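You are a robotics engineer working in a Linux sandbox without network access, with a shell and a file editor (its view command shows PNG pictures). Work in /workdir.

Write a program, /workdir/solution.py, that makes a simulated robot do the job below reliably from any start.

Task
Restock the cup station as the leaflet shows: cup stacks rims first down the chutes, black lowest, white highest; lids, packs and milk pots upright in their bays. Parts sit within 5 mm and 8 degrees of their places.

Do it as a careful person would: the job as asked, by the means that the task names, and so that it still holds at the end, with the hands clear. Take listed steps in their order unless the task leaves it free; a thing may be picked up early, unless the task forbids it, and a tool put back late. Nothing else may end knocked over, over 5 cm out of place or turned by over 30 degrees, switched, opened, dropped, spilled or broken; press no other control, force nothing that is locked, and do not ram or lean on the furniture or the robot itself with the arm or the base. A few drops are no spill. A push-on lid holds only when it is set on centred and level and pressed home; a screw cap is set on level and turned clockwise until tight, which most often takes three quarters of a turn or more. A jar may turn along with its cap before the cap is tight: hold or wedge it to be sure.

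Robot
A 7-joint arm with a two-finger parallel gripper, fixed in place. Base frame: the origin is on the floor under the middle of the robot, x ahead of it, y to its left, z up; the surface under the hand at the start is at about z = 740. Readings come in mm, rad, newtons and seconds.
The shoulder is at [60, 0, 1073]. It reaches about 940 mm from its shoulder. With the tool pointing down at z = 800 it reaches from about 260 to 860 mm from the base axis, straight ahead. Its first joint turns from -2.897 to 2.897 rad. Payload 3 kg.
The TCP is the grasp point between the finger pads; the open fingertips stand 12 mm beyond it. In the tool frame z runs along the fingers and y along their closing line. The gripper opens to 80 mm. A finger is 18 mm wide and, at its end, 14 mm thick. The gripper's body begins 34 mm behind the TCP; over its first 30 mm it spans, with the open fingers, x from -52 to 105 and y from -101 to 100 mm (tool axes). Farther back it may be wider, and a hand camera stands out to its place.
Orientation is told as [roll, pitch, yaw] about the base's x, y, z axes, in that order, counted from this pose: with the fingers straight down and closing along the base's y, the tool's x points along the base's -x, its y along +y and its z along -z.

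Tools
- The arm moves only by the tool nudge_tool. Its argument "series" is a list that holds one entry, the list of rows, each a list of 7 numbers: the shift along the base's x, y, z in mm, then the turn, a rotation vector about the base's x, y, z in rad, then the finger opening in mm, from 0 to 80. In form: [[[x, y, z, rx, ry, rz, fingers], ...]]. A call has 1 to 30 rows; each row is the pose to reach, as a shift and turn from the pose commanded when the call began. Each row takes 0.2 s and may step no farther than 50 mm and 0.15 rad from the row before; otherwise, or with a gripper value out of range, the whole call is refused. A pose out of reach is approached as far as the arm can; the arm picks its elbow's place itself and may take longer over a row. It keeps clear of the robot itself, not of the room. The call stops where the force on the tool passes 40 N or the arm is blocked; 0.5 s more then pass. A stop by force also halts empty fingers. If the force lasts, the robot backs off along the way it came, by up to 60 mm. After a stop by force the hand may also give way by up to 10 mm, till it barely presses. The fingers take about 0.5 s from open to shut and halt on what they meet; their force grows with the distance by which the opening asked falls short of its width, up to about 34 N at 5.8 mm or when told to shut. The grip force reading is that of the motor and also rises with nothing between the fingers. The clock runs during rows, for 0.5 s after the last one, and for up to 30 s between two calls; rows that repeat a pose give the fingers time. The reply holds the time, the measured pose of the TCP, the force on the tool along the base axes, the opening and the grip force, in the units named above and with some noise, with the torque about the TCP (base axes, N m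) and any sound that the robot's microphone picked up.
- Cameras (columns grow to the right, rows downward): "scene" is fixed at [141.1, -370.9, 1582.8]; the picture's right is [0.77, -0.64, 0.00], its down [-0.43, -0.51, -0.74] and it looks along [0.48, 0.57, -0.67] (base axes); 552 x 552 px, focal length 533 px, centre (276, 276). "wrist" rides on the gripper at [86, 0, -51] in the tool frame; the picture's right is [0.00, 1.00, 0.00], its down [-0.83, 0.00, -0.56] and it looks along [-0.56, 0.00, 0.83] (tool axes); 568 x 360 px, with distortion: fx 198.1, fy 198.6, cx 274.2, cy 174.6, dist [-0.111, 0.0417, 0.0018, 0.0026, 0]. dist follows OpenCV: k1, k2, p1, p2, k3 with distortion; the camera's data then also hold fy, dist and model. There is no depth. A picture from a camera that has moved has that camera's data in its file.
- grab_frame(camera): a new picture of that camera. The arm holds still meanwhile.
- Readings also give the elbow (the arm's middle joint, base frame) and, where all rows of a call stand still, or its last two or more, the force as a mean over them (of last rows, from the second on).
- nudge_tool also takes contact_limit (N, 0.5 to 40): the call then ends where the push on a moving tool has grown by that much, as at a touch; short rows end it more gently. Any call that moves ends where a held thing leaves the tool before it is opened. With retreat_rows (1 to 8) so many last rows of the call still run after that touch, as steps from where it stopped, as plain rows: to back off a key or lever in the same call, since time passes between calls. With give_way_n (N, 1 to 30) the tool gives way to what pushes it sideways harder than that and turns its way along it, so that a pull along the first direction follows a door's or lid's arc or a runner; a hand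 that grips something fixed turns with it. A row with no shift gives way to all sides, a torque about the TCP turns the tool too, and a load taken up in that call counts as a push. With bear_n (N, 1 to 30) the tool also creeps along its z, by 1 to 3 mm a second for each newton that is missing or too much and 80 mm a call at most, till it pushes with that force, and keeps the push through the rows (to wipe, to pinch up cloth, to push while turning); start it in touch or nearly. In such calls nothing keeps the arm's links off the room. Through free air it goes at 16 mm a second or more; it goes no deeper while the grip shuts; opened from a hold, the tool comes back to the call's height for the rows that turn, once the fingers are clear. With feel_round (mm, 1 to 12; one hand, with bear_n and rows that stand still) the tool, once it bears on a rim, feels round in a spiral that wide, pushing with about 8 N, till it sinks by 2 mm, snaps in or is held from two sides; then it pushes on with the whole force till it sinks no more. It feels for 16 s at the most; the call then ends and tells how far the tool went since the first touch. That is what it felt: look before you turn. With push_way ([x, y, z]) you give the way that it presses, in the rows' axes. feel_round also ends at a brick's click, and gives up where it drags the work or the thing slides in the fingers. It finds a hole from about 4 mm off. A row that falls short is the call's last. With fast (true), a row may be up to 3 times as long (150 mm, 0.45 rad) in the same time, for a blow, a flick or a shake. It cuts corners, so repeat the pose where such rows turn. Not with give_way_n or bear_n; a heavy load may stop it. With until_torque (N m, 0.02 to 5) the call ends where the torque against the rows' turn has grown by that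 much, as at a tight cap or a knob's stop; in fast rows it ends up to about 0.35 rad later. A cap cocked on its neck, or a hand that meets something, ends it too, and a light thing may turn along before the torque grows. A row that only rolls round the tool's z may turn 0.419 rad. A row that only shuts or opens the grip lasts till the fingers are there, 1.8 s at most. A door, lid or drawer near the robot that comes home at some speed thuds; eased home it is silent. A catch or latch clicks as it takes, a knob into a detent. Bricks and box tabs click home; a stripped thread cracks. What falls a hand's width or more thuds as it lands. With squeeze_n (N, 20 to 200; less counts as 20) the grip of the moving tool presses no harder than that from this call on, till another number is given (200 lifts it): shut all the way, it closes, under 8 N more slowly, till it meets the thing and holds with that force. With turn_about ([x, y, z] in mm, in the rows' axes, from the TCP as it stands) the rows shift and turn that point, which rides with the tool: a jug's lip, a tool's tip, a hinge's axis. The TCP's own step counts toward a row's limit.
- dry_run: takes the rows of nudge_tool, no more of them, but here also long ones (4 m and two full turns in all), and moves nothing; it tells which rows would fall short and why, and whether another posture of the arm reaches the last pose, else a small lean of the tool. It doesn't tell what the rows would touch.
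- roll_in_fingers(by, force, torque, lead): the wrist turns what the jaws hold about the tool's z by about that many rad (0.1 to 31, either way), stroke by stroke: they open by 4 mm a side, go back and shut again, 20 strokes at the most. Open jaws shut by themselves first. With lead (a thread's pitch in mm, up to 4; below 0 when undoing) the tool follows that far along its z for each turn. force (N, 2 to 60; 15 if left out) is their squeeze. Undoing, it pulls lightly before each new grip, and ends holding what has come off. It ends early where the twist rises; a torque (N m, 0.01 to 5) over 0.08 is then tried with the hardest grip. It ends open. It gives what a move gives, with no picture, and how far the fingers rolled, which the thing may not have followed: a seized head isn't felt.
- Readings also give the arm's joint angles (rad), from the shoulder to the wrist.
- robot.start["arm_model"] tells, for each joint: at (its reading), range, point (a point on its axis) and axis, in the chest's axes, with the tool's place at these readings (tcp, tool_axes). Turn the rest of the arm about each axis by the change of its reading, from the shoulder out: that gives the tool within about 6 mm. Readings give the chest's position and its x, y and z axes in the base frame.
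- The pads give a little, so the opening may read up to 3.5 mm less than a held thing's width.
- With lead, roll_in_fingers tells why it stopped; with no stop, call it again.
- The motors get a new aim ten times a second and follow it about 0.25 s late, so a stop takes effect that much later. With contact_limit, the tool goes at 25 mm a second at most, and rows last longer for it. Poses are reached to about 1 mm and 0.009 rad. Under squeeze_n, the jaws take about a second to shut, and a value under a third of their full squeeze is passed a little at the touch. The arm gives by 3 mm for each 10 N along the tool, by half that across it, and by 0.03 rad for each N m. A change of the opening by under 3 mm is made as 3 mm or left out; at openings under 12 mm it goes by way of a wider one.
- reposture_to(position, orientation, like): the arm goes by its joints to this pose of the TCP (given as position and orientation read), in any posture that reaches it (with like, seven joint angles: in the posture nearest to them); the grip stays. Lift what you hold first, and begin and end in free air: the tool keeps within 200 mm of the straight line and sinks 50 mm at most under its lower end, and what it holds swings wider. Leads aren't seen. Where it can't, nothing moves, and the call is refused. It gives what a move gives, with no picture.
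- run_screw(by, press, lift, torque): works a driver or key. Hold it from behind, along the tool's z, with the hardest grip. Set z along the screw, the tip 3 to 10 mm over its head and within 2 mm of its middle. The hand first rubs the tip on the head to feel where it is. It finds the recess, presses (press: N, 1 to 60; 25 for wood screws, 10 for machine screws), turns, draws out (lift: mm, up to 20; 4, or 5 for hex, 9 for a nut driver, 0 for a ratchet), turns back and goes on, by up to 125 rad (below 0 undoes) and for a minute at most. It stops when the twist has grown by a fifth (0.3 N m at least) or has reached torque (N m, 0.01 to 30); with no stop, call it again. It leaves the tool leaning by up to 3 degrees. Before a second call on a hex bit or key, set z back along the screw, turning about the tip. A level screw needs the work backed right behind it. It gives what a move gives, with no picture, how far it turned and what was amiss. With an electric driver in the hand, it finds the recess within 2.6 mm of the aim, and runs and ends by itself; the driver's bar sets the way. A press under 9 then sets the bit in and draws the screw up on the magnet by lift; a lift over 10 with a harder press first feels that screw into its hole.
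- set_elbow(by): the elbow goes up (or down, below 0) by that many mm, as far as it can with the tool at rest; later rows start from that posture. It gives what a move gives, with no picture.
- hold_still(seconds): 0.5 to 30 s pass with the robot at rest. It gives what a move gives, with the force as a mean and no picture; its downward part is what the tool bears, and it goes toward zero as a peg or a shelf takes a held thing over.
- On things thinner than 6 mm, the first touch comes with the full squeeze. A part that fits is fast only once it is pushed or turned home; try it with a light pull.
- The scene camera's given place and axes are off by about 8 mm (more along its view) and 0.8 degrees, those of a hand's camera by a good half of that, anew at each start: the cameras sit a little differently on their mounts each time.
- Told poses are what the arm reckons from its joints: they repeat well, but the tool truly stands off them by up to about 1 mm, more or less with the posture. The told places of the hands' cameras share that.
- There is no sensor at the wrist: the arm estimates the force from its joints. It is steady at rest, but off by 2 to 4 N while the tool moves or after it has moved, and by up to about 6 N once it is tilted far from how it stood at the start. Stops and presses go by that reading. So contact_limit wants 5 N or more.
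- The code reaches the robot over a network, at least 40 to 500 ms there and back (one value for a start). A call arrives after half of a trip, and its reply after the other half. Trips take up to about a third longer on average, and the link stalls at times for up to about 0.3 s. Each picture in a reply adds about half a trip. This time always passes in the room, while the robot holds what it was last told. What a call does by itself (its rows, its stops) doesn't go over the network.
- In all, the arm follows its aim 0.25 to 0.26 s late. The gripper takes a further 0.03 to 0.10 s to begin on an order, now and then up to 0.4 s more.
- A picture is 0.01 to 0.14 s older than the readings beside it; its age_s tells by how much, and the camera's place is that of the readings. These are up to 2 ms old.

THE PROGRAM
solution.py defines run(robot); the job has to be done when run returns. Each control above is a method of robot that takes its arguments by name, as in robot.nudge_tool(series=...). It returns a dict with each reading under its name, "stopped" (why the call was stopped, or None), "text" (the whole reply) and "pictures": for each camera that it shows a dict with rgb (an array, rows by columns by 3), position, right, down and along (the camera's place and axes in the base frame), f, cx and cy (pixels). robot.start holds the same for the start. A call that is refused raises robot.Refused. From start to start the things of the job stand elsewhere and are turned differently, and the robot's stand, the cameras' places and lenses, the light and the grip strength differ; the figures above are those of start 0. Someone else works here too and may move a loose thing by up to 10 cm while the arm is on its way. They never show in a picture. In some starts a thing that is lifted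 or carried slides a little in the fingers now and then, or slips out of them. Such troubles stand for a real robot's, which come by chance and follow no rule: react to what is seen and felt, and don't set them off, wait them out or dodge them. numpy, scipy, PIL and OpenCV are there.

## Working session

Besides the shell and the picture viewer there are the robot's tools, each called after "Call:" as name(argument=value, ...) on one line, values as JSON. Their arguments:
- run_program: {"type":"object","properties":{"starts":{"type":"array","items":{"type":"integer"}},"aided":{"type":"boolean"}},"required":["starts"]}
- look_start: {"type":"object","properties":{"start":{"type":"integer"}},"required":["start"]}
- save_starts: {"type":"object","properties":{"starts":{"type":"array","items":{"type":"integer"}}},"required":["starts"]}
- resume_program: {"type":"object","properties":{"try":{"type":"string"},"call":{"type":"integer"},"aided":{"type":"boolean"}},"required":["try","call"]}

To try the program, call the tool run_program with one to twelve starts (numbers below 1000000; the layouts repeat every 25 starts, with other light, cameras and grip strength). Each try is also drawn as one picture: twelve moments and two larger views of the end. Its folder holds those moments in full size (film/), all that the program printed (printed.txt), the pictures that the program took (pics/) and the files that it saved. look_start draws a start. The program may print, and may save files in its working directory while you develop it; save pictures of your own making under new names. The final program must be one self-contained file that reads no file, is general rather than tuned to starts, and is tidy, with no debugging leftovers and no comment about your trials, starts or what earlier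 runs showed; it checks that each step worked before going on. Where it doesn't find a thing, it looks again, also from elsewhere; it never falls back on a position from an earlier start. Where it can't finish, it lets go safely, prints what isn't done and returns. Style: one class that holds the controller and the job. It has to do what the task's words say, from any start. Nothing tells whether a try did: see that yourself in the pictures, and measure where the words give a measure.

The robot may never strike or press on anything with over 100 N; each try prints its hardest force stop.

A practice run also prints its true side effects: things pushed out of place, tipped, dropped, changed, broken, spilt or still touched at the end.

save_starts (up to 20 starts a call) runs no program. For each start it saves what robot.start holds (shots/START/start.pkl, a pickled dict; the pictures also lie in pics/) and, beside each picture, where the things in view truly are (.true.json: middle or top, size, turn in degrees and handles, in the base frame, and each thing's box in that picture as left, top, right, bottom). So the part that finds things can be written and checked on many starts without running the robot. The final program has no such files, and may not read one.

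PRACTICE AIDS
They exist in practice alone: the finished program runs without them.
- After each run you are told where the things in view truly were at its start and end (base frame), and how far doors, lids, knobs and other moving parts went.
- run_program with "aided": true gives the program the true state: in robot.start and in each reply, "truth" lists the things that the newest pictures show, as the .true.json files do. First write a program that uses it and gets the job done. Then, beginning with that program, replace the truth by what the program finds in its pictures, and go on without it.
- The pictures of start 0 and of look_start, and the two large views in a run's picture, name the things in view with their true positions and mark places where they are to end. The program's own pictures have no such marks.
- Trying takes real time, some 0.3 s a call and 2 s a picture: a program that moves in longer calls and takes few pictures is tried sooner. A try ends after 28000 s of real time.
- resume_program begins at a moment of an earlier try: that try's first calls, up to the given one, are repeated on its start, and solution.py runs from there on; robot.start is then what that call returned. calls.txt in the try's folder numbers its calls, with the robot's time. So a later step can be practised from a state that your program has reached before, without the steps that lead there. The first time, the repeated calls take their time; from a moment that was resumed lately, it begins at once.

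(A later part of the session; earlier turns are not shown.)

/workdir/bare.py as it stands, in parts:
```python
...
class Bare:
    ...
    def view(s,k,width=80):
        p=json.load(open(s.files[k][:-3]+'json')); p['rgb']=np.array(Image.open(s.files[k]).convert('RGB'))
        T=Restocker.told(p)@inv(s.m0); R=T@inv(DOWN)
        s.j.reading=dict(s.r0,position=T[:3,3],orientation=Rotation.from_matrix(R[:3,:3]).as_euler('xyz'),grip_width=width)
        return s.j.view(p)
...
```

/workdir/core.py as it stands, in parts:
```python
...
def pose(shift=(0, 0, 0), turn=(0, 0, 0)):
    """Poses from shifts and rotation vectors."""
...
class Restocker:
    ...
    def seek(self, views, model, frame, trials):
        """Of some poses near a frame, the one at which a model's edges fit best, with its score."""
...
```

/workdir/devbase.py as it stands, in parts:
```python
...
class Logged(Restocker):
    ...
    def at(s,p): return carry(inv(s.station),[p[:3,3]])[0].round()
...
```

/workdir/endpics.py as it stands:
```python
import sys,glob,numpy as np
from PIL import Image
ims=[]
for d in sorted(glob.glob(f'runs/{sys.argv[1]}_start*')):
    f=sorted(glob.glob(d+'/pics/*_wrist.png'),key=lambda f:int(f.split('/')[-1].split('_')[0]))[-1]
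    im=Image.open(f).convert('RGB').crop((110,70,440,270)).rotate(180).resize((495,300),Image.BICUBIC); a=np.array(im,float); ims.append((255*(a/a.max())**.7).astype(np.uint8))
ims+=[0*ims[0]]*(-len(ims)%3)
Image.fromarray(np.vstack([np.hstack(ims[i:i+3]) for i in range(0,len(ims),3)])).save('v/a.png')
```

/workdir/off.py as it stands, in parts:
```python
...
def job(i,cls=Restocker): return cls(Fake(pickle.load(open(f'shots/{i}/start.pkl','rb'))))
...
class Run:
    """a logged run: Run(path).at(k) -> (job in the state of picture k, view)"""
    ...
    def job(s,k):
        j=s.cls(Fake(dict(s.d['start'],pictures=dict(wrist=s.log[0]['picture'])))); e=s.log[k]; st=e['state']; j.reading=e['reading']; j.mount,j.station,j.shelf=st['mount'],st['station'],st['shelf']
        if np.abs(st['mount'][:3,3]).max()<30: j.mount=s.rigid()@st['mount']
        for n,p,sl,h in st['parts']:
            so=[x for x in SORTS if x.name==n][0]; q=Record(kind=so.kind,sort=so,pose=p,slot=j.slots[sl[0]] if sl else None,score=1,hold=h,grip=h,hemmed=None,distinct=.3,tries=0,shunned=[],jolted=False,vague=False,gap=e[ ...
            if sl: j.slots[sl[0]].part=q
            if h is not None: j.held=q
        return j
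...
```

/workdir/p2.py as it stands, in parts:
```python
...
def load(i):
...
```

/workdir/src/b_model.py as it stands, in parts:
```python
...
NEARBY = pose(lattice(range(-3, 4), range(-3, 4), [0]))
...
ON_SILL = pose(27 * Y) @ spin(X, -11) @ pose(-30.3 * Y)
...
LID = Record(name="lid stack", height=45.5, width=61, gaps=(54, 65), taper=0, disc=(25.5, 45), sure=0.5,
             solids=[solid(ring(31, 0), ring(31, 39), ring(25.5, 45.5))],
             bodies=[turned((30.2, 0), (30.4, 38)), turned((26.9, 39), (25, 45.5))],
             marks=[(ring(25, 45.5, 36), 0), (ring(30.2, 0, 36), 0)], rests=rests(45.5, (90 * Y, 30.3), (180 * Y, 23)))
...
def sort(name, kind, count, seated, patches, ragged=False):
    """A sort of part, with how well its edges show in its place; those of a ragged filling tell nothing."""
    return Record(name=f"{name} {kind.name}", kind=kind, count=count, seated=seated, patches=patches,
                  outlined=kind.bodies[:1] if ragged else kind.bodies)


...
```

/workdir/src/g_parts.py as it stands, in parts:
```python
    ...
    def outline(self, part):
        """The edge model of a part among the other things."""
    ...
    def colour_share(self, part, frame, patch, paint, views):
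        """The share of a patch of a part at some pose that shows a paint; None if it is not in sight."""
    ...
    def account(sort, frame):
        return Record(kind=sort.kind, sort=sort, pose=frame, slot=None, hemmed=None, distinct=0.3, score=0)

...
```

```bash
cd /workdir; cat src/b_model.py; cat src/g_parts.py
```

```text
TABLE = 740.0
AMPLE_ROOM, LEAST_ROOM = 12, 2
PICK_GAP, RELEASE_GAP = 16, 7
LIKENESS = 0.3
PATIENCE = 12
SAG = 0.22
NEAR = 230
NEARBY = pose(lattice(range(-3, 4), range(-3, 4), [0]))
DOWN = spin(Y, 180)
LEVERS = np.array([600, 600, 450, 450, 250, 250, 100])

# The hand, in the tool's frame.
CAMERA = np.array([86.0, 0, -51])
PADS = pose(8 * Z)
FINGER = [block((-9, 9), (0, 14), (-7, 12)),
          solid(lattice((-9, 9), (0, 14), [-7]), lattice((-10.5, 10.5), (8, 26), (-24, -35)))]
PALM = [solid(lattice((-18, 18), (-94, 94), [-35]), lattice((-21, 21), (-101, 101), [-46]),
              lattice((-27, 27), (-103, 103), [-75]), lattice((-32, 32), (-100, 103), [-115])),
        block((-52, -26), (-16, 16), (-82, -46)),
        solid(lattice((78, 98), (-15, 15), [-44]), lattice((68, 106), (-15, 15), [-60]),
              lattice((50, 102), (-15, 15), [-80]), lattice((28, 50), (-6, 6), [-100])),
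        block((-35, 35), (-92, -30), (-145, -110)),
        solid(ring(46, -98), ring(46, -285))]
FINGER_POINTS = skin(FINGER, 5)
PALM_POINTS = np.vstack([skin(PALM[:3], 9), skin(PALM[3:], 22)])

# The station.
TOWER_FACES = (-206.2, -141.4, 141.4, 206.2)
TOWER_SIDE = ((-102.4, 8), (-102.2, 81), (-92.4, 89), (-41.8, 98.7), (-35.3, 106),
              (-53.8, 128.6), (-44.5, 137), (4.7, 146), (13, 154.3),
              (-6.4, 176.4), (3.4, 185), (52.2, 193.6), (108.8, 147.7), (108.7, 8))
TIERS = (TOWER_SIDE[:4] + ((108.7, 99), (108.7, 8)),
         TOWER_SIDE[5:8] + ((108.8, 147.7), (108.7, 50), (12, 50)),
         TOWER_SIDE[9:13] + ((60, 100),))
TOWERS = [solid([(x, y, z) for x in faces for y, z in tier])
          for faces in (TOWER_FACES[:2], TOWER_FACES[2:]) for tier in TIERS]
PLATE_TOP = 20.2
PLATE = block((-105, 105), (-108.3, -62.5), (0, PLATE_TOP))
PACK_BAYS = block((-105.5, 105.5), (10.5, 63), (0, 76.5))
LID_BAYS = ([block((x - 1.2, x + 1.2), (-60, 11), (0, 36.5)) for x in (-104, -34.6, 34.6, 104)]
            + [block((-105, 105), (-60, -57.5), (0, 36.5))])
ON_SILL = pose(27 * Y) @ spin(X, -11) @ pose(-30.3 * Y)
FOOT = block((-208.8, 208.8), (-112, 109), (0, 7.4))
STATION = TOWERS + [PACK_BAYS, PLATE, FOOT] + LID_BAYS
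CORE = TOWERS + LID_BAYS + [solid(FOOT.corners, FOOT.corners - 20 * Z), solid(PACK_BAYS.corners * (1, 1, 0.68))]
STATION_POINTS = skin(STATION, 15)
DIVIDER = pose((0, 36.7, 74.5)) @ spin(Z, 90) @ DOWN
WELL_RADIUS = 17.1
WELLS = lattice((-74.85, -24.95, 24.95, 74.85), [-85.9], [PLATE_TOP])

# The pictures of the station and of the table round it: a point, the camera's distance, side and tilt.
STATION_SHOTS = [((0, -86, 20), *shot) for shot in (
    (310, 0, 0), (290, -70, 20), (290, 70, 20), (340, 125, 5), (230, 0, 20), (330, 0, -20), (340, -125, 5))]
TABLE_SPOTS = [(x, y, 50) for x, y in (
    (-400, 150), (-400, -60), (-300, -230), (0, -230), (0, 100), (300, -230), (400, -60), (400, 150))]
SCAN_TURNS = (50, -50)

# The shelf with the leaflet, from the middle of its front edge, and the walls round the table.
SHELF_BOARD = block((-229.5, 229.5), (0, 239), (88.5, 101))
LEAFLET = np.array([(-210, 23, 104.7), (210, 23, 104.7), (210, 171, 361.5), (-210, 171, 361.5)])
SHELF = [SHELF_BOARD, solid(LEAFLET, LEAFLET * (1, 0, 1) + 210 * Y)]
SHELF += [block((x - 8, x + 8), (8, 230), (0, 89)) for x in (-200, 200)]
SHELF_ZONE = solid([(x, y, z) for x in (-330, 330)
                    for y, z in ((120, 0), (120, 130), (300, 390), (500, 390), (500, 0))])
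WALLS = [block((-900, 900), (300, 600), (0, 1200)),
         block((-1000, -690), (-300, 600), (0, 1200)), block((690, 1000), (-300, 600), (0, 1200))]

# Paints: ranges of lightness and of warmth (red less blue), both against the table's colour.
BLACK = (0, 0.24, -0.45, 0.3)
GLOSSY_BLACK = (0, 0.4, -0.5, 0.3)
BROWN = (0.18, 0.55, 0.4, 0.85)
WHITE = (0.5, 3, -0.17, 0.15)
PALE = (0.25, 3, -0.25, 0.25)
GREY = (0.28, 1.2, -0.17, 0.22)
WOOD = (0.28, 1.0, 0.17, 0.58)
YELLOW = (0.15, 0.8, 0.6, 2)
GOLD = (0, 0.55, 0.3, 2)
NAVY = (0, 0.55, -3, -0.35)
BLUE = (0.35, 3, -2, -0.2)


def turned(*profile):
    """A round solid from pairs of radius and height."""
    return solid(*(ring(radius, z, 36) for radius, z in profile))


def facing(points, normals):
    """A patch of surface: rows of a point and its normal."""
    return np.c_[points, unit(np.broadcast_to(normals, points.shape))]


def rests(height, *ways):
    """The poses in which a part comes to rest over the origin: upright, or turned with its middle so high."""
    return [np.eye(4)] + [pose(Z * z, DEG * turn) @ pose(-Z * height / 2) for turn, z in ways]


def band(radius, *heights):
    points = np.vstack([ring(radius, z) for z in heights])
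    return facing(points, points * (1, 1, 0) / radius + 0.1 * Z)


CUP = Record(name="cup stack", height=135.5, width=44, gaps=(37, 60), taper=0.214, disc=(19.1, 135.5), sure=0.5,
             solids=[solid(ring(28.6, 0), ring(28.6, 70), ring(19.5, 135.5))],
             bodies=[turned((28, 0), (28, 68)), turned((25.6, 70), (19.1, 135.5))],
             marks=[(ring(19.1, 135.5, 36), 0), (ring(17.9, 135.5, 36), -1)], rests=rests(135.5, (98 * Y, 28)))
LID = Record(name="lid stack", height=45.5, width=61, gaps=(54, 65), taper=0, disc=(25.5, 45), sure=0.5,
             solids=[solid(ring(31, 0), ring(31, 39), ring(25.5, 45.5))],
             bodies=[turned((30.2, 0), (30.4, 38)), turned((26.9, 39), (25, 45.5))],
             marks=[(ring(25, 45.5, 36), 0), (ring(30.2, 0, 36), 0)], rests=rests(45.5, (90 * Y, 30.3), (180 * Y, 23)))
POT = Record(name="pot", height=26, width=38, gaps=(27, 42), taper=0, disc=(16.7, 25.9), sure=0.55,
             solids=[solid(ring(14, 0), ring(19.4, 22), ring(19.4, 26))],
             bodies=[turned((14.1, 0), (17.3, 24.5)), turned((18.7, 25.2), (18.8, 26))],
             marks=[(ring(16.75, 26, 36), 0), (ring(14, 0, 36), 0)], rests=rests(26, (80 * Y, 16.2), (180 * Y, 13)))
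BOX = block((-14.25, 14.25), (-21.65, 21.65), (0, 58))
FILLING = block((-11.5, 11.5), (-18.5, 18.5), (58, 99))
PACK = Record(name="pack", height=99, width=37, gaps=(16, 46), taper=0, disc=None, sure=0.75,
              solids=[BOX, FILLING], bodies=[BOX, FILLING], marks=[(BOX.corners[[1, 5, 7, 3]], 0)],
              rests=rests(99, (90 * Y, 14.25), (90 * X, 21.65), (0 * Z, 49.5 + POT.height)))
BOX_SIDES = np.vstack([facing(lattice([14.5 * side], (-14, 0, 14), (12, 26, 40)), side * X) for side in (-1, 1)]
                      + [facing(lattice((-8, 0, 8), [22 * side], (8, 16, 24)), side * Y) for side in (-1, 1)])
FILLING_CORE = facing(lattice((-5, 5), (-9, 0, 9), (68, 80)), 0 * Z)
LID_FACES = np.vstack([facing(ring(15, 45.5), Z), band(30.5, 25), facing(ring(15, 0), -Z)])
for shape in (CUP, LID, POT, PACK):
    shape.points = skin(shape.solids, 10)
    shape.range = solid(ring(125, 0), ring(125, shape.height))


def sort(name, kind, count, seated, patches, ragged=False):
    """A sort of part, with how well its edges show in its place; those of a ragged filling tell nothing."""
    return Record(name=f"{name} {kind.name}", kind=kind, count=count, seated=seated, patches=patches,
                  outlined=kind.bodies[:1] if ragged else kind.bodies)


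CUPS = [sort(name, CUP, 2, 0.55, [(band(23, 90, 105, 120), paint), (facing(ring(9, 135), Z), WHITE)])
        for name, paint in (("black", BLACK), ("brown", BROWN), ("white", WHITE))]
PACKS = [sort("stirrer", PACK, 2, 0.45, [(BOX_SIDES, GREY), (FILLING_CORE, WOOD)]),
         sort("sugar", PACK, 2, 0.45, [(BOX_SIDES, YELLOW), (FILLING_CORE, GOLD)], ragged=True),
         sort("coffee", PACK, 2, 0.45, [(BOX_SIDES, NAVY), (FILLING_CORE, NAVY)], ragged=True)]
LIDS = [sort("black", LID, 2, 0.45, [(LID_FACES, GLOSSY_BLACK)]), sort("white", LID, 1, 0.63, [(LID_FACES, WHITE)])]
MILK = sort("milk", POT, 4, 0.65, [(facing(ring(13, 26), Z), BLUE), (band(15, 7), PALE)])
SORTS = CUPS + PACKS + LIDS + [MILK]

# How each kind is handled: the levels at which it may be held, the leans of the hand, its turns about its
# own axis, how deep its place is, how far it may slide in the fingers, the poses over its seat at which it is
# let go, the offsets at which it is tried one after the other, and the levels for standing it up or laying it down.
ROUND = np.arange(0, 360, 6)
PROBES = ((0, 0), (1.5, 0), (0, -1.5), (-1.5, 0), (0, 1.5))
HANDLING = {
    CUP.name: Record(levels=(110, 122), leans=(0, 15, 30, 45, -15, -30, 60, 75), turns=ROUND, depth=100, play=12,
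                     releases=[(0, pose((0, 4, 2)))], probes=((0, 0), (0, 3), (0, -3), (2, 1), (-2, 1)),
                     rescue_levels=((110, 122), (61, 25))),
    PACK.name: Record(levels=(74, 86), leans=(0, 10, -10, 20, -20, 32, -32), turns=(0, 180), depth=25, play=12,
                      releases=[(0, pose(Z))], probes=PROBES, rescue_levels=((74, 90), (45, 15, 74))),
    LID.name: Record(levels=(35,), leans=(0, -20, 20, -30, 30, 45), turns=ROUND, depth=29, play=5.5,
                     releases=[(0.2 * drop, pose(Z * drop)) for drop in (8, 15, 20, 24, 28)]
                     + [(5 + 0.15 * norm(slant), pose(28.5 * Z, DEG * np.array(slant)) @ pose(-4.5 * Z))
                        for slant in ((8, 8, 0), (8, -8, 0), (11, 11, 0), (11, -11, 0))],
                     probes=PROBES, rescue_levels=((35,), (20, 10))),
    POT.name: Record(levels=(23,), leans=(0, 15, -15, 25, -25, 35, -35), turns=ROUND, depth=9, play=12,
                     releases=[(0.4 * drop, pose(Z * drop)) for drop in (3, 6, 9, 12)], probes=PROBES,
                     rescue_levels=((23,), (12,)))}

# The leans at which a part is taken to be stood up, to be laid down, and just to be moved.
STANDING_LEANS = (0, 12, -12, 25, -25, 37, -37, 45, 53, -50, 65, 80)
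LAYING_LEANS = (75, 90, 105, 118, 130, 138, -75, -105, -130)
MOVING_LEANS = (150, 165, 180, -150, -165)

# What belongs where, step by step as in the leaflet.
STEPS = [[(cups, pose((x, y, z)) @ spin(X, 45) @ pose((0, 29.1, -99.7)))
          for cups, (y, z) in zip(CUPS, ((-102, 81), (-54, 129), (-6, 177)))] for x in (-173.8, 173.8)]
STEPS += [[(PACKS[k // 2], pose(((k - 2.5) * 34.5, 36.5, 52))) for k in (0, 1, 5, 4, 2, 3)],
          [(LIDS[x == 0], pose((x, -22.8, 8))) for x in (-69.5, 69.5, 0)],
          [(MILK, pose((x, y, 11))) for x, y, _ in WELLS[[0, 3, 1, 2]]]]

    # ----- finding the parts -----

    def furniture(self):
        return moved(self.station, TOWERS + [PACK_BAYS, PLATE] + LID_BAYS) + self.shelf

    def tones(self, view):
        """Lightness and warmth of each pixel, against the table's colour in that picture."""
        if view.tones is None:
            spots = carry(self.station, lattice(range(-600, 601, 30), range(-220, 400, 30), [0]))
            spots = spots[self.in_sight(view, spots, self.furniture() + moved(self.station, [FOOT]))]
            if len(spots) > 15:
                white = np.median(sample(view.smooth, self.project(view, spots)), 0)
            else:
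                white = np.percentile(view.smooth, 85, axis=(0, 1))
            colour = view.smooth / np.maximum(white, 30).astype(np.float32)
            light = colour.mean(2)
            view.tones = np.dstack([light, (colour[..., 0] - colour[..., 2]) / (light + 0.03)])
        return view.tones

    @staticmethod
    def painted(tones, paint):
        return ((tones > paint[::2]) & (tones < paint[1::2])).all(-1)

    def outline(self, part):
        """The edge model of a part among the other things."""
        others = self.furniture() + self.part_solids(part)

        def model(view, frame):
            eye = carry(inv(frame), [self.eye(view)[:3, 3]])[0]
            step = max(1.5, norm(eye - Z * part.kind.height / 2) / 70)
            lines = [(silhouette(body.corners, eye, 0, step), body) for body in part.sort.outlined]
            lines += [(edge(mark, contrast * (part is self.held), step), None) for mark, contrast in part.kind.marks
                      if (eye[2] > mark[0, 2] + 5 if mark[0, 2] else eye[2] < -5)]
            edges = np.vstack([
                line[~hidden(eye, line[:, :3], [body for body in part.kind.bodies if body is not own])]
                for line, own in lines])
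            return edges[self.in_sight(view, carry(frame, edges[:, :3]), others)]

        return model

    def colour_share(self, part, frame, patch, paint, views):
        """The share of a patch of a part at some pose that shows a paint; None if it is not in sight."""
        others = self.furniture() + self.part_solids(part)
        points, normals, hits = carry(frame, patch[:, :3]), patch[:, 3:] @ frame[:3, :3].T, []
        for view in views:
            slant = (unit(self.eye(view)[:3, 3] - points) * normals).sum(1)
            seen = points[((slant > 0.25) | (slant == 0)) & self.in_sight(view, points, others)]
            hits += list(self.painted(self.pick_pixels(self.tones(view), self.project(view, seen)), paint))
        return np.mean(hits) if len(hits) > 4 else None

    def colour_match(self, part, views):
        """How well a part shows the paints of its sort; it is in doubt while its first patch is hidden."""
        first, *others = (self.colour_share(part, part.pose, *patch, views) for patch in part.sort.patches)
        return min(share for share in (0.4 if first is None else first, *others) if share is not None)

    def best_views(self, part, views, count=4):
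        """The pictures that show most of a part from nearest."""
        model = self.outline(part)
        middle = carry(part.pose, [Z * part.kind.height / 2])
        near = [view for view in views if self.in_sight(view, middle, [])[0]]
        sizes = [len(model(view, part.pose)) for view in near]
        return [near[k] for k in np.argsort(sizes)[::-1][:count] if sizes[k] > 12]

    def likeness(self, part, views, quality):
        """How well a part's edges and colours fit the pictures, given the quality of its last fit.

        It takes more to believe a single picture, or that a lid stack is upside down.
        """
        edges = 0.55 * self.seek(views, self.outline(part), part.pose, part.pose[None])[0] + 0.6 * quality
        credit = min(1, 0.7 * len(views)) * (0.78 if part.kind is LID and part.pose[2, 2] < -0.9 else 1)
        return edges * credit * min(1, 0.2 + self.colour_match(part, views)) * self.room_for(part)

    def refine(self, part, views):
        """Shifts and turns a part on the table till it fits the pictures; tells how well."""
        start = part.pose

        def place(numbers):
            frame = pose(turn=Z * numbers[2]) @ start
            frame[:3, 3] = start[:3, 3] + (*numbers[:2], 0)
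            return frame

        slack = (5, 5, 1e-6 if part.kind.disc and abs(start[2, 2]) > 0.95 else 0.15)
        numbers, quality = self.fit(views, self.outline(part), place, slack, (3, 2, 1.5))
        part.pose = place(numbers)
        return quality

    def peaks(self, views, z, solids, measure, least):
        """The places on the table over which a measure peaks, taken where pictures fall on a level plane."""
        grid = self.floor_grid(self.station, np.arange(-640, 640, 2.0), np.arange(-330, 420, 2.0), z)
        coarse, total, weights = grid[2::5, 2::5], 0, 0.4
        for view in views:
            eye = self.eye(view)[:3, 3]
            flat, valid = self.flatten(view, np.dstack([view.smooth, self.filled(view)]), grid)
            free = ~hidden(eye, coarse.reshape(-1, 3), solids).reshape(coarse.shape[:2])
            steep = free * unit(eye - coarse)[..., 2].clip(0) ** 3
            weight = cv2.erode(cv2.resize(steep, valid.shape[::-1]) * valid, np.ones((9, 9)))
            down, across = np.gradient(flat[..., :3], axis=(0, 1))
            slopes = (across + 1j * down) * (weight > 0)[..., None]
            power = (np.abs(slopes) ** 2).sum(2) + (view.grain / 1.5) ** 2
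            total = total + weight * measure((slopes ** 2).sum(2) / power, flat[..., 3])
            weights = weights + weight
        score = blur(total / weights, 0.8)
        found = (score == cv2.dilate(score, np.ones((21, 21)))) & (score > least)
        spots = (grid[found] - z * Z)[np.argsort(-score[found])]
        return spots[clearance(spots[:, None] + 3 * Z, moved(self.station, [FOOT]) + self.part_solids(), 10) > 8]

    def filled(self, view):
        """Where a picture shows the colour of a pack's filling."""
        return np.any([self.painted(self.tones(view), paint) for paint in (WOOD, GOLD, NAVY)], 0)

    def hints(self, kind, views):
        """Places where a part of some kind may stand, by its round top or its filling's colour."""
        radius, z = kind.disc or (0, 75)
        offsets = np.arange(-16, 17) * 2.0
        spokes = offsets + 1j * offsets[:, None]
        kernel = np.exp(-((np.abs(spokes) - radius) / 1.8) ** 2)
        kernel = kernel / kernel.sum() * np.exp(2j * np.angle(spokes))

        def measure(edges, filled):
            if kind.disc:
                return cv2.filter2D(edges.real, -1, kernel.real) + cv2.filter2D(edges.imag, -1, kernel.imag)
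            return blur(filled, 5) - 0.5 * blur(filled, 16)

        return self.peaks(views, z, self.furniture(), measure, 0.13)

    def odd_spots(self, views):
        """Places where edges run in all directions although no known thing is there."""
        def measure(edges, _):
            return blur(np.abs(edges), 11) - np.hypot(blur(edges.real, 11), blur(edges.imag, 11))

        return self.peaks(views, 20, self.furniture() + self.part_solids(), measure, 0.03)

    def room_for(self, part):
        """Whether an account of a part leaves room for the things that are known."""
        points = carry(part.pose, np.vstack([part.kind.points, part.kind.height / 2 * Z]))[None]
        return clearance(points, moved(self.station, CORE) + self.shelf + self.part_solids(part), 1)[0] > -4.5

    def classify(self, part, sorts, views):
        """Gives a part the sort whose colours it shows best; tells how well."""
        matches = []
        for part.sort in sorts:
            matches.append(self.colour_match(part, views))
        part.sort = sorts[np.argmax(matches)]
        return max(matches)

    @staticmethod
    def account(sort, frame):
        return Record(kind=sort.kind, sort=sort, pose=frame, slot=None, hemmed=None, distinct=0.3, score=0)

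    def examine(self, sorts, rest, spot, span, views):
        """The best account of a part of one of some like sorts that rests in some way near a spot."""
        part = self.account(sorts[0], pose(spot) @ rest)
        near = self.best_views(part, views)
        if not near or span < 20 and self.classify(part, sorts, near) < 0.15:
            return part
        model, steps = self.outline(part), range(-span, span + 1, 3)
        shifts = pose(lattice(steps, steps, [0]))
        yaws = range(0, 360 if abs(rest[2, 2]) < 0.95 else 1 if part.kind.disc else 180, 10)
        trials = [self.seek(near, model, frame, shifts @ frame) for frame in pose(spot) @ spin(Z, yaws) @ rest]
        level, propped = [], []
        for _, frame in sorted(trials, key=lambda trial: -trial[0])[:1 + len(trials) // 8]:
            level.append(account := self.account(sorts[0], frame))
            near = self.best_views(account, views) if span > 20 else near
            match = self.classify(account, sorts, near)
            account.score = self.likeness(account, near, self.refine(account, near))
            if span > 20 and max(match, account.score) > 0.15:
                propped.append(self.tipped(account, near))
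        best = max(level, key=lambda account: account.score)
        propped = [other for other in propped if other.score > best.score + 0.08 and -4 < self.altitude(other) < 10]
        return max(propped, key=lambda account: account.score, default=best)

    def tipped(self, part, views):
        """An account of a part as it fits the pictures when it need not rest level."""
        middle, tipped = pose(Z * part.kind.height / 2), copy(part)

        def place(numbers):
            return part.pose @ middle @ pose(numbers[:3], numbers[3:]) @ inv(middle)

        slack = (5, 5, 5, 0.2, 0.2, 1e-6 if part.kind.disc else 0.2)
        numbers, quality = self.fit(views, self.outline(part), place, slack, (4, 3, 2, 1.5, 1.5))
        tipped.pose = place(numbers)
        tipped.score = self.likeness(tipped, views, quality)
        return tipped

    @staticmethod
    def altitude(part):
        return carry(part.pose, part.kind.points)[:, 2].min() - TABLE

    def missing(self, sort):
        return sort.count - sum(part.sort is sort for part in self.parts)

    def forget(self, part):
        """Notes that a part has to be looked for."""
        self.parts = [other for other in self.parts if other is not part]
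        self.lost = [other for other in self.lost if other is not part] + [part]
        self.scans = 0
        if part.slot:
            part.slot.part = None

    def presence(self, part, view):
        """How well a picture shows a part where it is believed to be; 1 if it cannot tell."""
        model = self.outline(part)
        if norm(self.eye(view)[:3, 3] - part.pose[:3, 3]) > 450 or len(model(view, part.pose)) < 35:
            return 1
        return self.seek([view], model, part.pose, NEARBY @ part.pose)[0]

    def seated(self, part, views):
        """Whether pictures show a part in its place, by its edges and the colour of its top.

        They have to agree, but for a black lid stack, whose edges show from some sides only.
        A lid stack has to look more like one that stands than one that leans on the sill of its bay.
        """
        if part.sort is LIDS[0] and len(views) > 1:
            return any(self.seated(part, [view]) for view in views)
        model, near, least = self.outline(part), part.pose @ NEARBY, part.sort.seated
        if part.kind is LID:
            least = max(least, self.seek(views, model, part.pose @ ON_SILL, near @ ON_SILL)[0] + 0.015)
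        score, frame = self.seek(views, model, part.pose, near)
        top = max(part.sort.patches, key=lambda patch: patch[0][0, 2])
        return score > least and (self.colour_share(part, frame, *top, views) or 0) > 0.4

    def absent(self, view, place):
        """Forgets the loose parts near a pose that a picture does not show, and returns them."""
        gone = [part for part in self.loose() if norm((part.pose - place)[:2, 3]) < NEAR
                and self.presence(part, view) < part.distinct]
        for part in gone:
            part.distinct -= 0.12
            self.forget(part)
        return gone

    def review(self, view):
        """Checks that the loose parts near the hand are still where they were."""
        if gone := self.absent(view, view.tool):
            raise Setback(f"the {gone[0].sort.name} is not seen where it was")

    def wanted(self):
        """The sorts of which parts are missing, in one list for each kind."""
        groups = [[sort for sort in sorts if self.missing(sort)] for sorts in (CUPS, PACKS, LIDS, [MILK])]
        return list(filter(None, groups))

    def adopt(self, accounts, least=None):
        """Takes the accounts that are sure, or over some score, for true: the best first, and none that clash."""
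        for part in sorted(accounts, key=lambda part: -part.score):
            new = self.missing(part.sort) and all(part is not known for known in self.parts)
            if new and part.score > (least or part.kind.sure) and self.room_for(part):
                self.parts.append(part)

    def find_parts(self, views):
        """Adds the missing parts that the pictures show: the plainly upright ones, then the others.

        A lid stack looks much the same however it rests, so all ways are weighed. A faint
        account is believed only once the whole table has been scanned for a better one.
        """
        accounts = [self.examine(sorts, np.eye(4), spot, 0 if sorts[0].kind.disc else 15, views)
                    for sorts in self.wanted()
                    for spot in self.hints(sorts[0].kind, views)[:6 + sum(map(self.missing, sorts))]]
        accounts += [self.examine([part.sort], rest, part.pose[:3, 3], 21, views)
                     for part in accounts if part.kind is LID and part.score > LIKENESS for rest in LID.rests[1:]]
        self.adopt(accounts)
        for spot in self.odd_spots(views)[:3 + sum(map(self.missing, SORTS))] if self.wanted() else []:
            accounts += [self.examine(sorts, rest, spot, max(21, int(0.55 * sorts[0].kind.height)), views)
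                         for sorts in self.wanted() for rest in sorts[0].kind.rests]
            self.adopt(accounts)
        self.adopt(accounts, LIKENESS + 0.05 * (len(SCAN_TURNS) - self.scans))
```

```bash
cd /workdir; cat off.py; cat bare.py; cat src/i_hand.py | sed -n 100,175p; sed -n 30,70p src/j_job.py; sed -n 160,215p src/j_job.py
```

```text
import pickle, json, glob, time, sys
from core import *
from PIL import Image
class Fake:
    def __init__(s,start): s.start=start
def job(i,cls=Restocker): return cls(Fake(pickle.load(open(f'shots/{i}/start.pkl','rb'))))
def truth(i): return json.load(open(f'shots/{i}/pics/000_scene.true.json'))['things']
def stpose(things):
    st=[x for x in things if 'station' in x['name']][0]
    return pose((*st['centre'][:2],740))@spin(Z,st['yaw'])
def err(A,B):
    D=inv(A)@B; return np.r_[D[:3,3],Rotation.from_matrix(D[:3,:3]).as_rotvec()/DEG]
def grid(ims,cols,out='v/a.png',scale=1):
    ims=[np.clip(i,0,255).astype(np.uint8) for i in ims]
    if scale!=1: ims=[cv2.resize(i,None,fx=scale,fy=scale,interpolation=cv2.INTER_AREA if scale<1 else cv2.INTER_CUBIC) for i in ims]
    h=max(i.shape[0] for i in ims);w=max(i.shape[1] for i in ims);rows=(len(ims)+cols-1)//cols
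    W=np.zeros((rows*h,cols*w,3),np.uint8)
    for k,i in enumerate(ims): W[h*(k//cols):h*(k//cols)+i.shape[0],w*(k%cols):w*(k%cols)+i.shape[1]]=i if i.ndim==3 else i[...,None]
    Image.fromarray(W).save(out)
np.set_printoptions(precision=2,suppress=True,linewidth=200)
def dataset(path,cls=Restocker):
    d=pickle.load(open(path+'/log.pkl','rb')); j=cls(Fake(dict(d['start'],**d['log'][0]['reading'],pictures=dict(wrist=d['log'][0]['picture'])))); vs=[]
    for e in d['log']:
        j.reading=e['reading']; v=j.view(e['picture']); v.tag=e['tag']; v.truth=e.get('truth'); v.entry=e; vs.append(v)
    return j,vs,d
def up(im): return np.ascontiguousarray(im[::-1,::-1])
def true_parts(things):
    out=[]
    for t in things:
        n=t['name']
        if 'station' in n or 'leaf' in n: continue
        kind=CUP if 'cup' in n else LID if 'lid' in n else POT if 'pot' in n else PACK
        out.append(Record(kind=kind,sort=n.split()[0],pose=pose((*t['centre'][:2],740))@spin(Z,t['yaw'])))
    return out
class Run:
    """a logged run: Run(path).at(k) -> (job in the state of picture k, view)"""
    def __init__(s,path,cls=Restocker):
        s.path='runs/'+path; s.d=pickle.load(open(s.path+'/log.pkl','rb')); s.log=s.d['log']; s.cls=cls
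        s.files=sorted(glob.glob(s.path+'/pics/*_wrist.png'),key=lambda f:int(f.split('/')[-1].split('_')[0]))[-len(s.log):]
    def rigid(s):
        if not hasattr(s,'_r'):
            R=[]
            for e in s.log:
                rd=e['reading']; T=pose(rd['position'],Rotation.from_euler('xyz',rd['orientation']).as_rotvec())@DOWN; R.append((inv(T)@Restocker.told(e['picture']))[:3,:3])
            s._r=pose((86.2,0,-50.47),Rotation.from_matrix(np.array(R)).mean().as_rotvec())
        return s._r
    def rgb(s,k): return np.array(Image.open(s.files[k]).convert('RGB'))
    def job(s,k):
        j=s.cls(Fake(dict(s.d['start'],pictures=dict(wrist=s.log[0]['picture'])))); e=s.log[k]; st=e['state']; j.reading=e['reading']; j.mount,j.station,j.shelf=st['mount'],st['station'],st['shelf']
        if np.abs(st['mount'][:3,3]).max()<30: j.mount=s.rigid()@st['mount']
        for n,p,sl,h in st['parts']:
            so=[x for x in SORTS if x.name==n][0]; q=Record(kind=so.kind,sort=so,pose=p,slot=j.slots[sl[0]] if sl else None,score=1,hold=h,grip=h,hemmed=None,distinct=.3,tries=0,shunned=[],jolted=False,vague=False,gap=e['reading']['grip_width']); j.parts.append(q)
            if sl: j.slots[sl[0]].part=q
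            if h is not None: j.held=q
        return j
    def view(s,j,k):
        r=j.reading; j.reading=s.log[k]['reading']; v=j.view(dict(s.log[k]['picture'],rgb=s.rgb(k))); j.reading=r; v.truth=s.log[k]['truth']; v.n=k; return v
    def at(s,k):
        j=s.job(k); return j,s.view(j,k)
def draw(j,v,parts=(),station=False,scale=2):
    im=cv2.resize(np.clip(v.rgb,0,255).astype(np.uint8),None,fx=scale,fy=scale,interpolation=cv2.INTER_CUBIC)
    sets=[(carry(p.pose,j.outline(p)(v,p.pose)[:,:3]),(255,0,0)) for p in parts]
    if station: sets.append((carry(j.station,j.station_edges(v,j.station)[:,:3]),(0,255,0)))
    for pts,c in sets:
        for x,y in ((j.project(v,pts)+.5)*scale-.5).round().astype(int):
            if 0<=x<im.shape[1] and 0<=y<im.shape[0]: im[y,x]=c
    return im
from off import *
class Bare:
    """a run without a log: views rebuilt from the saved pictures"""
    def __init__(s,name,start):
        s.files=sorted(glob.glob(f'runs/{name}/pics/*_wrist.png'),key=lambda f:int(f.split('/')[-1].split('_')[0]))
        s.j=j=job(start); s.m0=j.mount.copy(); s.r0=j.reading
        close=[s.view(k) for k in range(1,8)]; wide=[s.view(k) for k in range(8,16)]
        j.station=stpose(truth(start)); j.shelf=moved(j.station,[SHELF_ZONE]); j.station=j.seek_station(close[0],40,7.5)[1]
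        s.q=j.calibrate(close+wide[2:6])
    def view(s,k,width=80):
        p=json.load(open(s.files[k][:-3]+'json')); p['rgb']=np.array(Image.open(s.files[k]).convert('RGB'))
        T=Restocker.told(p)@inv(s.m0); R=T@inv(DOWN)
        s.j.reading=dict(s.r0,position=T[:3,3],orientation=Rotation.from_matrix(R[:3,:3]).as_euler('xyz'),grip_width=width)
        return s.j.view(p)
    def fill(s,n=19):
        for sl in s.j.slots[:n]: s.j.occupy(sl,s.j.account(sl.sort,s.j.station@sl.seat))
        sides = X + Y if part.kind.disc else X if part.gap < 32 else Y
        normal = plan.hold[:3, :3] @ unit(plan.hold[1, :3] * sides)
        squared = pose(turn=unit(np.cross(normal, Y)) * np.arccos(min(normal[1], 1)))
        part.hold, fallen = PADS @ squared @ inv(PADS) @ plan.hold, part.pose[2, 2] < 0.9
        part.tries, part.shunned, part.jolted, part.vague, self.held = 0, [], fallen, False, part
        self.sight_grip(self.look())
        self.way_out[-1] = plan.high if fallen else plan.low
        self.withdraw()
        part.vague = self.sight_load(self.look()) < 0.25 and fallen

    def drag(self, plan):
        """Draws a low part over the table with the shut fingers on its top."""
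        goal = self.reach(plan)
        self.forget(plan.part)
        if not 1 < self.press(pose(-8 * Z) @ goal) < 18:
            raise Setback(f"the fingers did not come down on the {plan.part.sort.name}")
        self.send(np.outer(np.r_[0, 0, 0, np.linspace(0, 1, 20)], (*plan.way, 0, 0, 0)),
                  bear_n=6, push_way=[0, 0, -1])
        self.way_out = [pose(plan.back) @ self.tool(), pose(plan.way) @ self.way_out[0], *self.way_out]

    def lower(self, plan, target, slack, tuck=0 * Z):
        """Brings the held part down as planned and lets go; target(view) tells the pose it is to get.

        Once down, the part is moved by tuck, or as far as it goes. A part of which
        it is not known how it hangs in the fingers is let go where it touches.
        """
        part, back = self.held, pose(plan.back)

        def aim():
            view = self.look()
            if not part.vague:
                self.sight_load(view)
            if apart(part.hold, plan.hold) > min(9, HANDLING[part.kind.name].play):
                raise Setback(f"the {part.sort.name} has slid in the fingers")
            return target(view) @ inv(part.hold)

        def descend(goal, slack):
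            arrived = self.press(goal, min(7 + part.tries, 12)) <= slack
            if not arrived and not part.vague:
                part.tries += 1
                self.bumps.append(tool)
                part.shunned += moved(plan.frame, part.kind.solids)
                raise Setback(f"the {part.sort.name} met something on its way down")
            return arrived

        self.set_out(plan, plan.joints if part.vague else plan.low_joints)
        tool = aim()
        self.way_out = [plan.high if part.vague else plan.low]
        if descend(back @ tool, 6):
            tool = aim()
            self.settle(back @ tool)
            self.way_out.insert(0, back @ tool)
            if descend(tool, slack) and tuck.any():
                self.press(pose(tuck) @ self.tool())
        part.pose, self.held, self.way_out[-1] = self.tool() @ part.hold, None, plan.high
        self.grip(plan.opening)

    def occupy(self, slot, part):
        part.slot, slot.part, part.pose = slot, part, self.station @ slot.seat
        self.parts = [other for other in self.parts if other is not part] + [part]

    def confirm(self, part):
        """Whether a part is seen in its place, from where the hand is or else from the front."""
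        return self.seated(part, [self.look()]) or any(
            self.seated(part, self.look_at(*shot)) for shot in STATION_SHOTS[:5])

    def put(self, slot, plan):
        """Puts the held part in its place; each new try aims a little differently.

        A lid stack is let go by the back wall of its bay, so that it cannot land on the sill in front.
        """
        part = self.held
        inward, back = HANDLING[part.kind.name].probes[part.tries]
        probe = pose((-inward if slot.seat[0, 3] > 0 else inward, back, 0))
        goal = slot.seat @ probe @ inv(self.station @ slot.seat) @ plan.frame
        tuck = self.station[:3, 1] * (2.5 if part.kind is LID else 0)

    def search(self, slot):
        """Looks for the parts that were lost from sight, round the places where they were."""
        views, places = [], []
        for part in list(self.lost):
            if all(norm((part.pose - place)[:2, 3]) > 100 for place in places):
                places.append(part.pose)
                x, y, _ = carry(inv(self.station), [part.pose[:3, 3]])[0]
                for side, tilt in ((0, -12), (70, -5), (-70, 20)):
                    for view in self.look_at((x, y, 30), 330, side, tilt):
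                        views.append(view)
                        self.absent(view, part.pose)
        lost, self.lost, self.close_ups = self.lost, [], views
        self.find_parts(views)
        for part, before in product(self.loose(), lost):
            if part.sort is before.sort and norm((part.pose - before.pose)[:3, 3]) < 3:
                part.distinct = min(part.distinct, before.distinct)
        for part in lost:
            place = part.slot or slot
            if self.missing(part.sort) and part.sort is place.sort and not place.part:
                self.occupy(place, part)
                if not self.seated(part, self.front_views()):
                    self.parts.pop()
                    place.part = None
        if sorts := [sort for sort in SORTS if self.missing(sort) and any(part.sort is sort for part in lost)]:
            self.close_ups += self.find_on_station(sorts)

    def clear_station(self):
        """Takes up a part that lies about on the station; tells whether it did."""
        fallen = [part for part in self.loose() if self.altitude(part) > 5]
        for roll, leans in product((0, 12, 22, 35), (STANDING_LEANS, LAYING_LEANS, MOVING_LEANS)):
            if plan := self.plan_clearing(fallen, 0, leans=leans, roll=roll, gap=9):
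                self.take(plan)
                return True
        return False

    def make_room(self, slot):
        """Frees a part that stands too close behind the station; tells whether it did anything.

        While the bays for the packs are empty, the station may be slid aside and back for that.
        """
        """Sets down what is still held, and takes the open hand clear of everything."""
        for _ in range(3):
            try:
                self.withdraw()
                if self.held:
                    self.set_down()
                    self.withdraw()
                return self.grip(80)
            except Setback as setback:
                self.report(setback)

    def inspect(self):
        """The places in which pictures from the front do not show their parts."""
        self.free_hand()
        views = self.front_views()
        return [slot for slot in self.slots if not (slot.part and self.seated(slot.part, views))]

    @staticmethod
    def report(text):
        print(text)

    def restock(self):
        """Does the job, goes once more over what an inspection finds amiss, and tells what is left."""
        amiss = self.slots
        try:
            self.survey()
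            for _ in range(2):
                for slot in amiss:
                    self.fill(slot)
                amiss = self.inspect()
                for slot in amiss:
                    if slot.part:
                        self.forget(slot.part)
                if not amiss:
                    return self.report("the station is restocked")
        except (Setback, self.robot.Refused) as setback:
            self.report(setback)
            self.free_hand()
        self.report("not done: " + ", ".join(slot.sort.name for slot in amiss))
```

```bash
cd /workdir; python endpics.py 038; ls runs | tail -25; nproc
```

```text
035_start246
035_start247
035_start248
035_start249
035_start54
036_start300
036_start301
036_start302
036_start303
036_start304
036_start305
036_start306
036_start307
036_start308
036_start309
038_start303
038_start310
038_start311
038_start312
038_start313
038_start314
038_start315
038_start316
038_start317
038_start318
2
```

View /workdir/v/a.png

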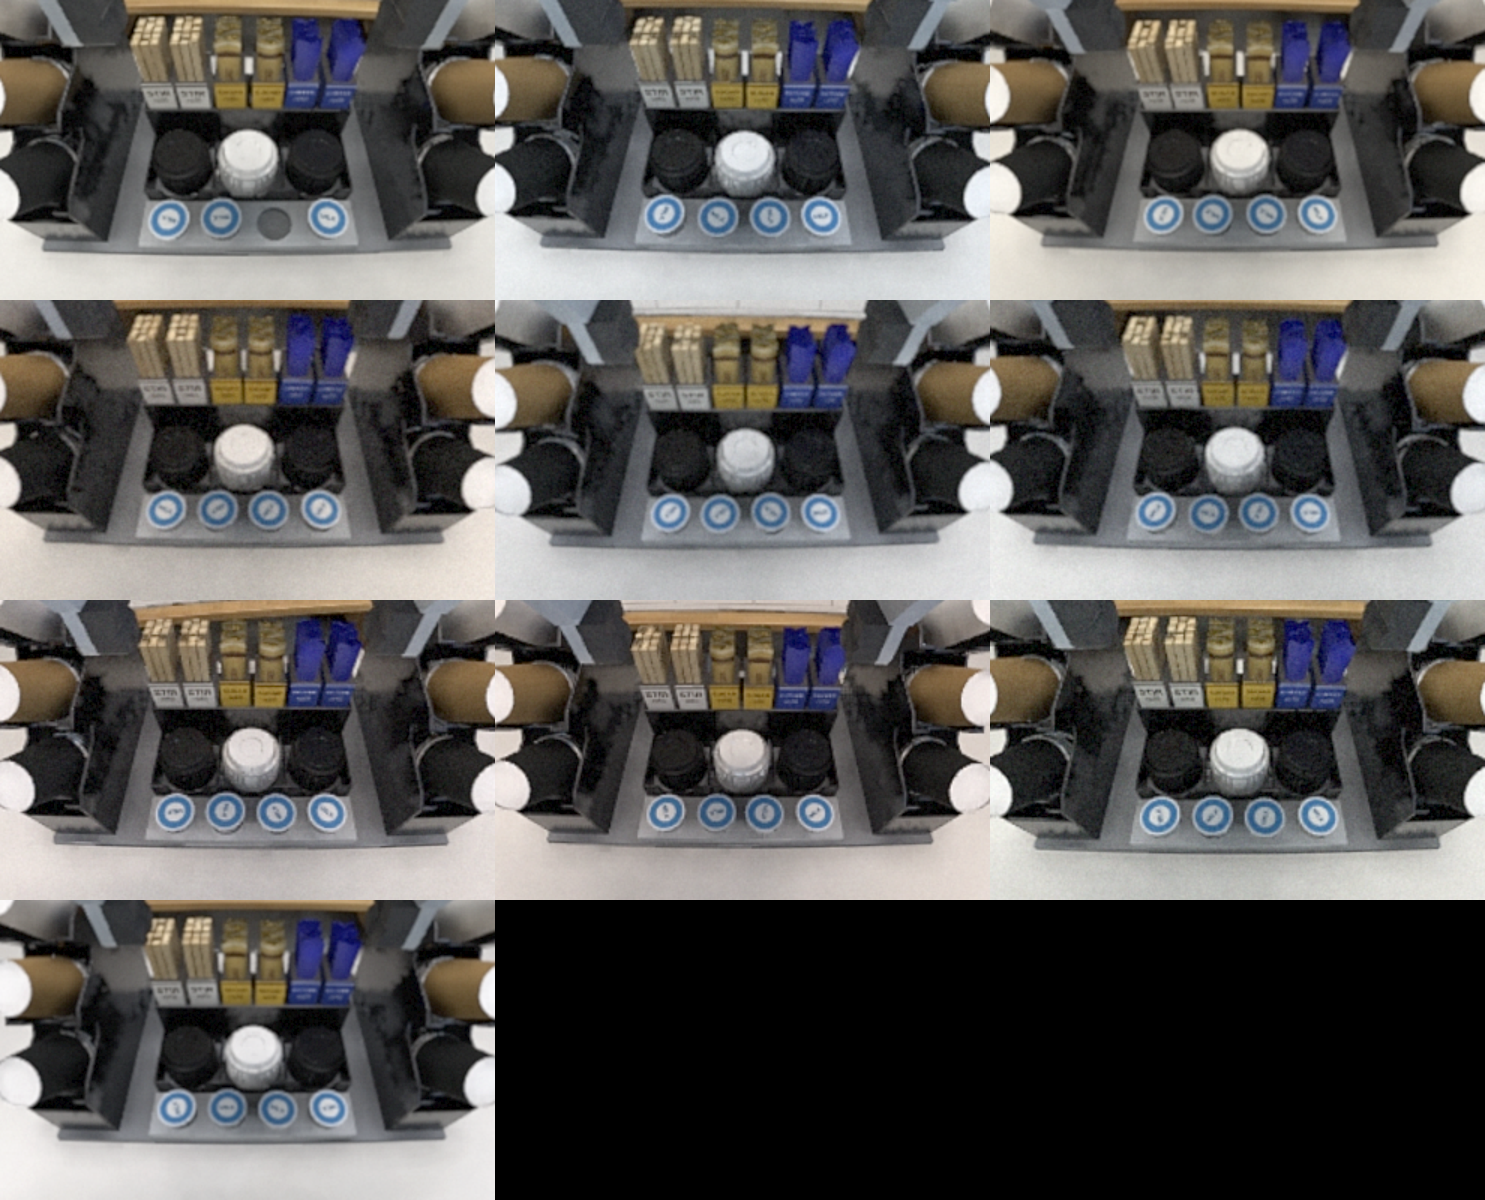

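```bash
cd /workdir; cat > b11.py <<'E'
from bare import *
import multiprocessing as mp
def feats(j,p,vs):
    m=j.outline(p); near=p.pose@NEARBY
    s,fr=j.seek(vs,m,p.pose,near); top=p.sort.patches[0]
    return s, j.seek(vs,m,p.pose@ON_SILL,near@ON_SILL)[0], (j.colour_share(p,fr,*top,vs) or 0), *(inv(p.pose)@fr)[:2,3]
def work(n):
    R=Run(n); N=len(R.log); j=R.job(N-1); vs=[R.view(j,k) for k in range(N-3,N)]; out=[]
    if 'front' not in R.log[N-1]['tag'] and 'inspect' not in R.log[N-1]['tag']: print(n,R.log[N-1]['tag'])
    for i in (12,13):
        sl=j.slots[i]; p=sl.part or j.account(sl.sort,j.station@sl.seat)
        out.append((n,i,'end',feats(j,p,vs),[feats(j,p,[v]) for v in vs]))
    # empty bays: the views of the hand after a pack was put
    ks=[k for k,e in enumerate(R.log) if 'confirm' in e['tag'] or 'survey' in e['tag']]
    for k in ks:
        j,v=R.at(k)
        if k<3: continue
        for i in (12,13):
            sl=j.slots[i]
            if sl.part is None and not any(q.kind is LID and q.slot for q in j.parts):
                p=j.account(sl.sort,j.station@sl.seat)
                if len(j.outline(p)(v,p.pose))>20: out.append((n,i,'empty',feats(j,p,[v]),None))
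            elif sl.part is j.parts[-1]: out.append((n,i,'hand' if R.log[k]['tag'].startswith('confirm') else 'front',feats(j,sl.part,[v]),None))
    return out
if __name__=='__main__':
    names=[n.split('/')[1] for n in sorted(glob.glob('runs/029_*')+glob.glob('runs/03[0158]_*'))]
    rows=sum(mp.Pool(2).map(work,names),[]); pickle.dump(rows,open('b11.pkl','wb'))
E
time python b11.py; python - <<'E'
import pickle,numpy as np
np.set_printoptions(precision=2,suppress=True,linewidth=200)
rows=pickle.load(open('/workdir/b11.pkl','rb'))
for tag in ('end','hand','front','empty'):
    a=np.array([r[3] for r in rows if r[2]==tag]); print(tag,len(a)); print(np.percentile(np.c_[a,a[:,0]-a[:,1]],[0,5,50,95,100],axis=0))
for r in rows:
    if r[2]=='end' and (max(x[0] for x in r[4])<0.5 or r[0]=='031_start241'): print(r[0],r[1],np.array(r[3]),np.array(r[4])[:,:3].ravel())
E
```

```text
end 100
[[ 0.31  0.23  1.   -3.   -3.   -0.02]
 [ 0.37  0.26  1.   -3.   -2.    0.1 ]
 [ 0.49  0.34  1.    1.    0.    0.14]
 [ 0.56  0.41  1.    3.    1.    0.18]
 [ 0.61  0.47  1.    3.    2.    0.21]]
hand 100
[[ 0.09  0.03  0.   -3.   -3.   -0.01]
 [ 0.18  0.08  0.   -2.   -3.    0.01]
 [ 0.3   0.17  0.1   0.   -1.    0.09]
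 [ 0.63  0.59  1.    3.    3.    0.19]
 [ 0.66  0.63  1.    3.    3.    0.24]]
front 175
[[ 0.26  0.22  1.   -3.   -3.   -0.11]
 [ 0.32  0.25  1.   -3.   -2.    0.04]
 [ 0.47  0.36  1.    1.    0.    0.1 ]
 [ 0.6   0.46  1.    3.    2.    0.18]
 [ 0.64  0.54  1.    3.    3.    0.22]]
empty 1949
[[-0.04 -0.03  0.   -3.   -3.   -0.31]
 [ 0.05  0.07  0.   -3.   -3.   -0.11]
 [ 0.18  0.2   0.5   1.   -1.   -0.01]
 [ 0.44  0.44  0.9   3.    3.    0.09]
 [ 0.62  0.61  1.    3.    3.    0.24]]
029_start212 12 [ 0.39  0.27  1.   -3.    0.  ] [0.39 0.27 1.   0.5  0.31 1.   0.31 0.24 1.  ]
030_start231 12 [ 0.37  0.25  1.    1.   -1.  ] [0.36 0.22 1.   0.46 0.31 1.   0.35 0.27 1.  ]
031_start241 12 [ 0.5   0.34  1.   -2.    0.  ] [0.46 0.32 1.   0.56 0.37 1.   0.51 0.36 1.  ]
031_start241 13 [0.31 0.32 1.   2.   2.  ] [0.34 0.35 1.   0.25 0.26 1.   0.4  0.37 1.  ]
038_start313 12 [ 0.38  0.28  1.   -3.    1.  ] [0.39 0.28 1.   0.43 0.3  1.   0.33 0.29 1.  ]
038_start313 13 [0.34 0.24 1.   2.   1.  ] [0.48 0.32 1.   0.28 0.21 1.   0.31 0.24 1.  ]
038_start315 12 [ 0.43  0.3   1.   -2.    2.  ] [0.39 0.29 1.   0.49 0.32 1.   0.41 0.34 1.  ]
038_start317 12 [ 0.4   0.28  1.   -2.   -0.  ] [0.4  0.29 1.   0.45 0.3  1.   0.39 0.3  1.  ]
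038_start317 13 [0.33 0.23 1.   2.   1.  ] [0.46 0.32 1.   0.23 0.19 1.   0.32 0.27 1.  ]
real	1m15.478s
user	2m3.235s
sys	0m7.750s
```

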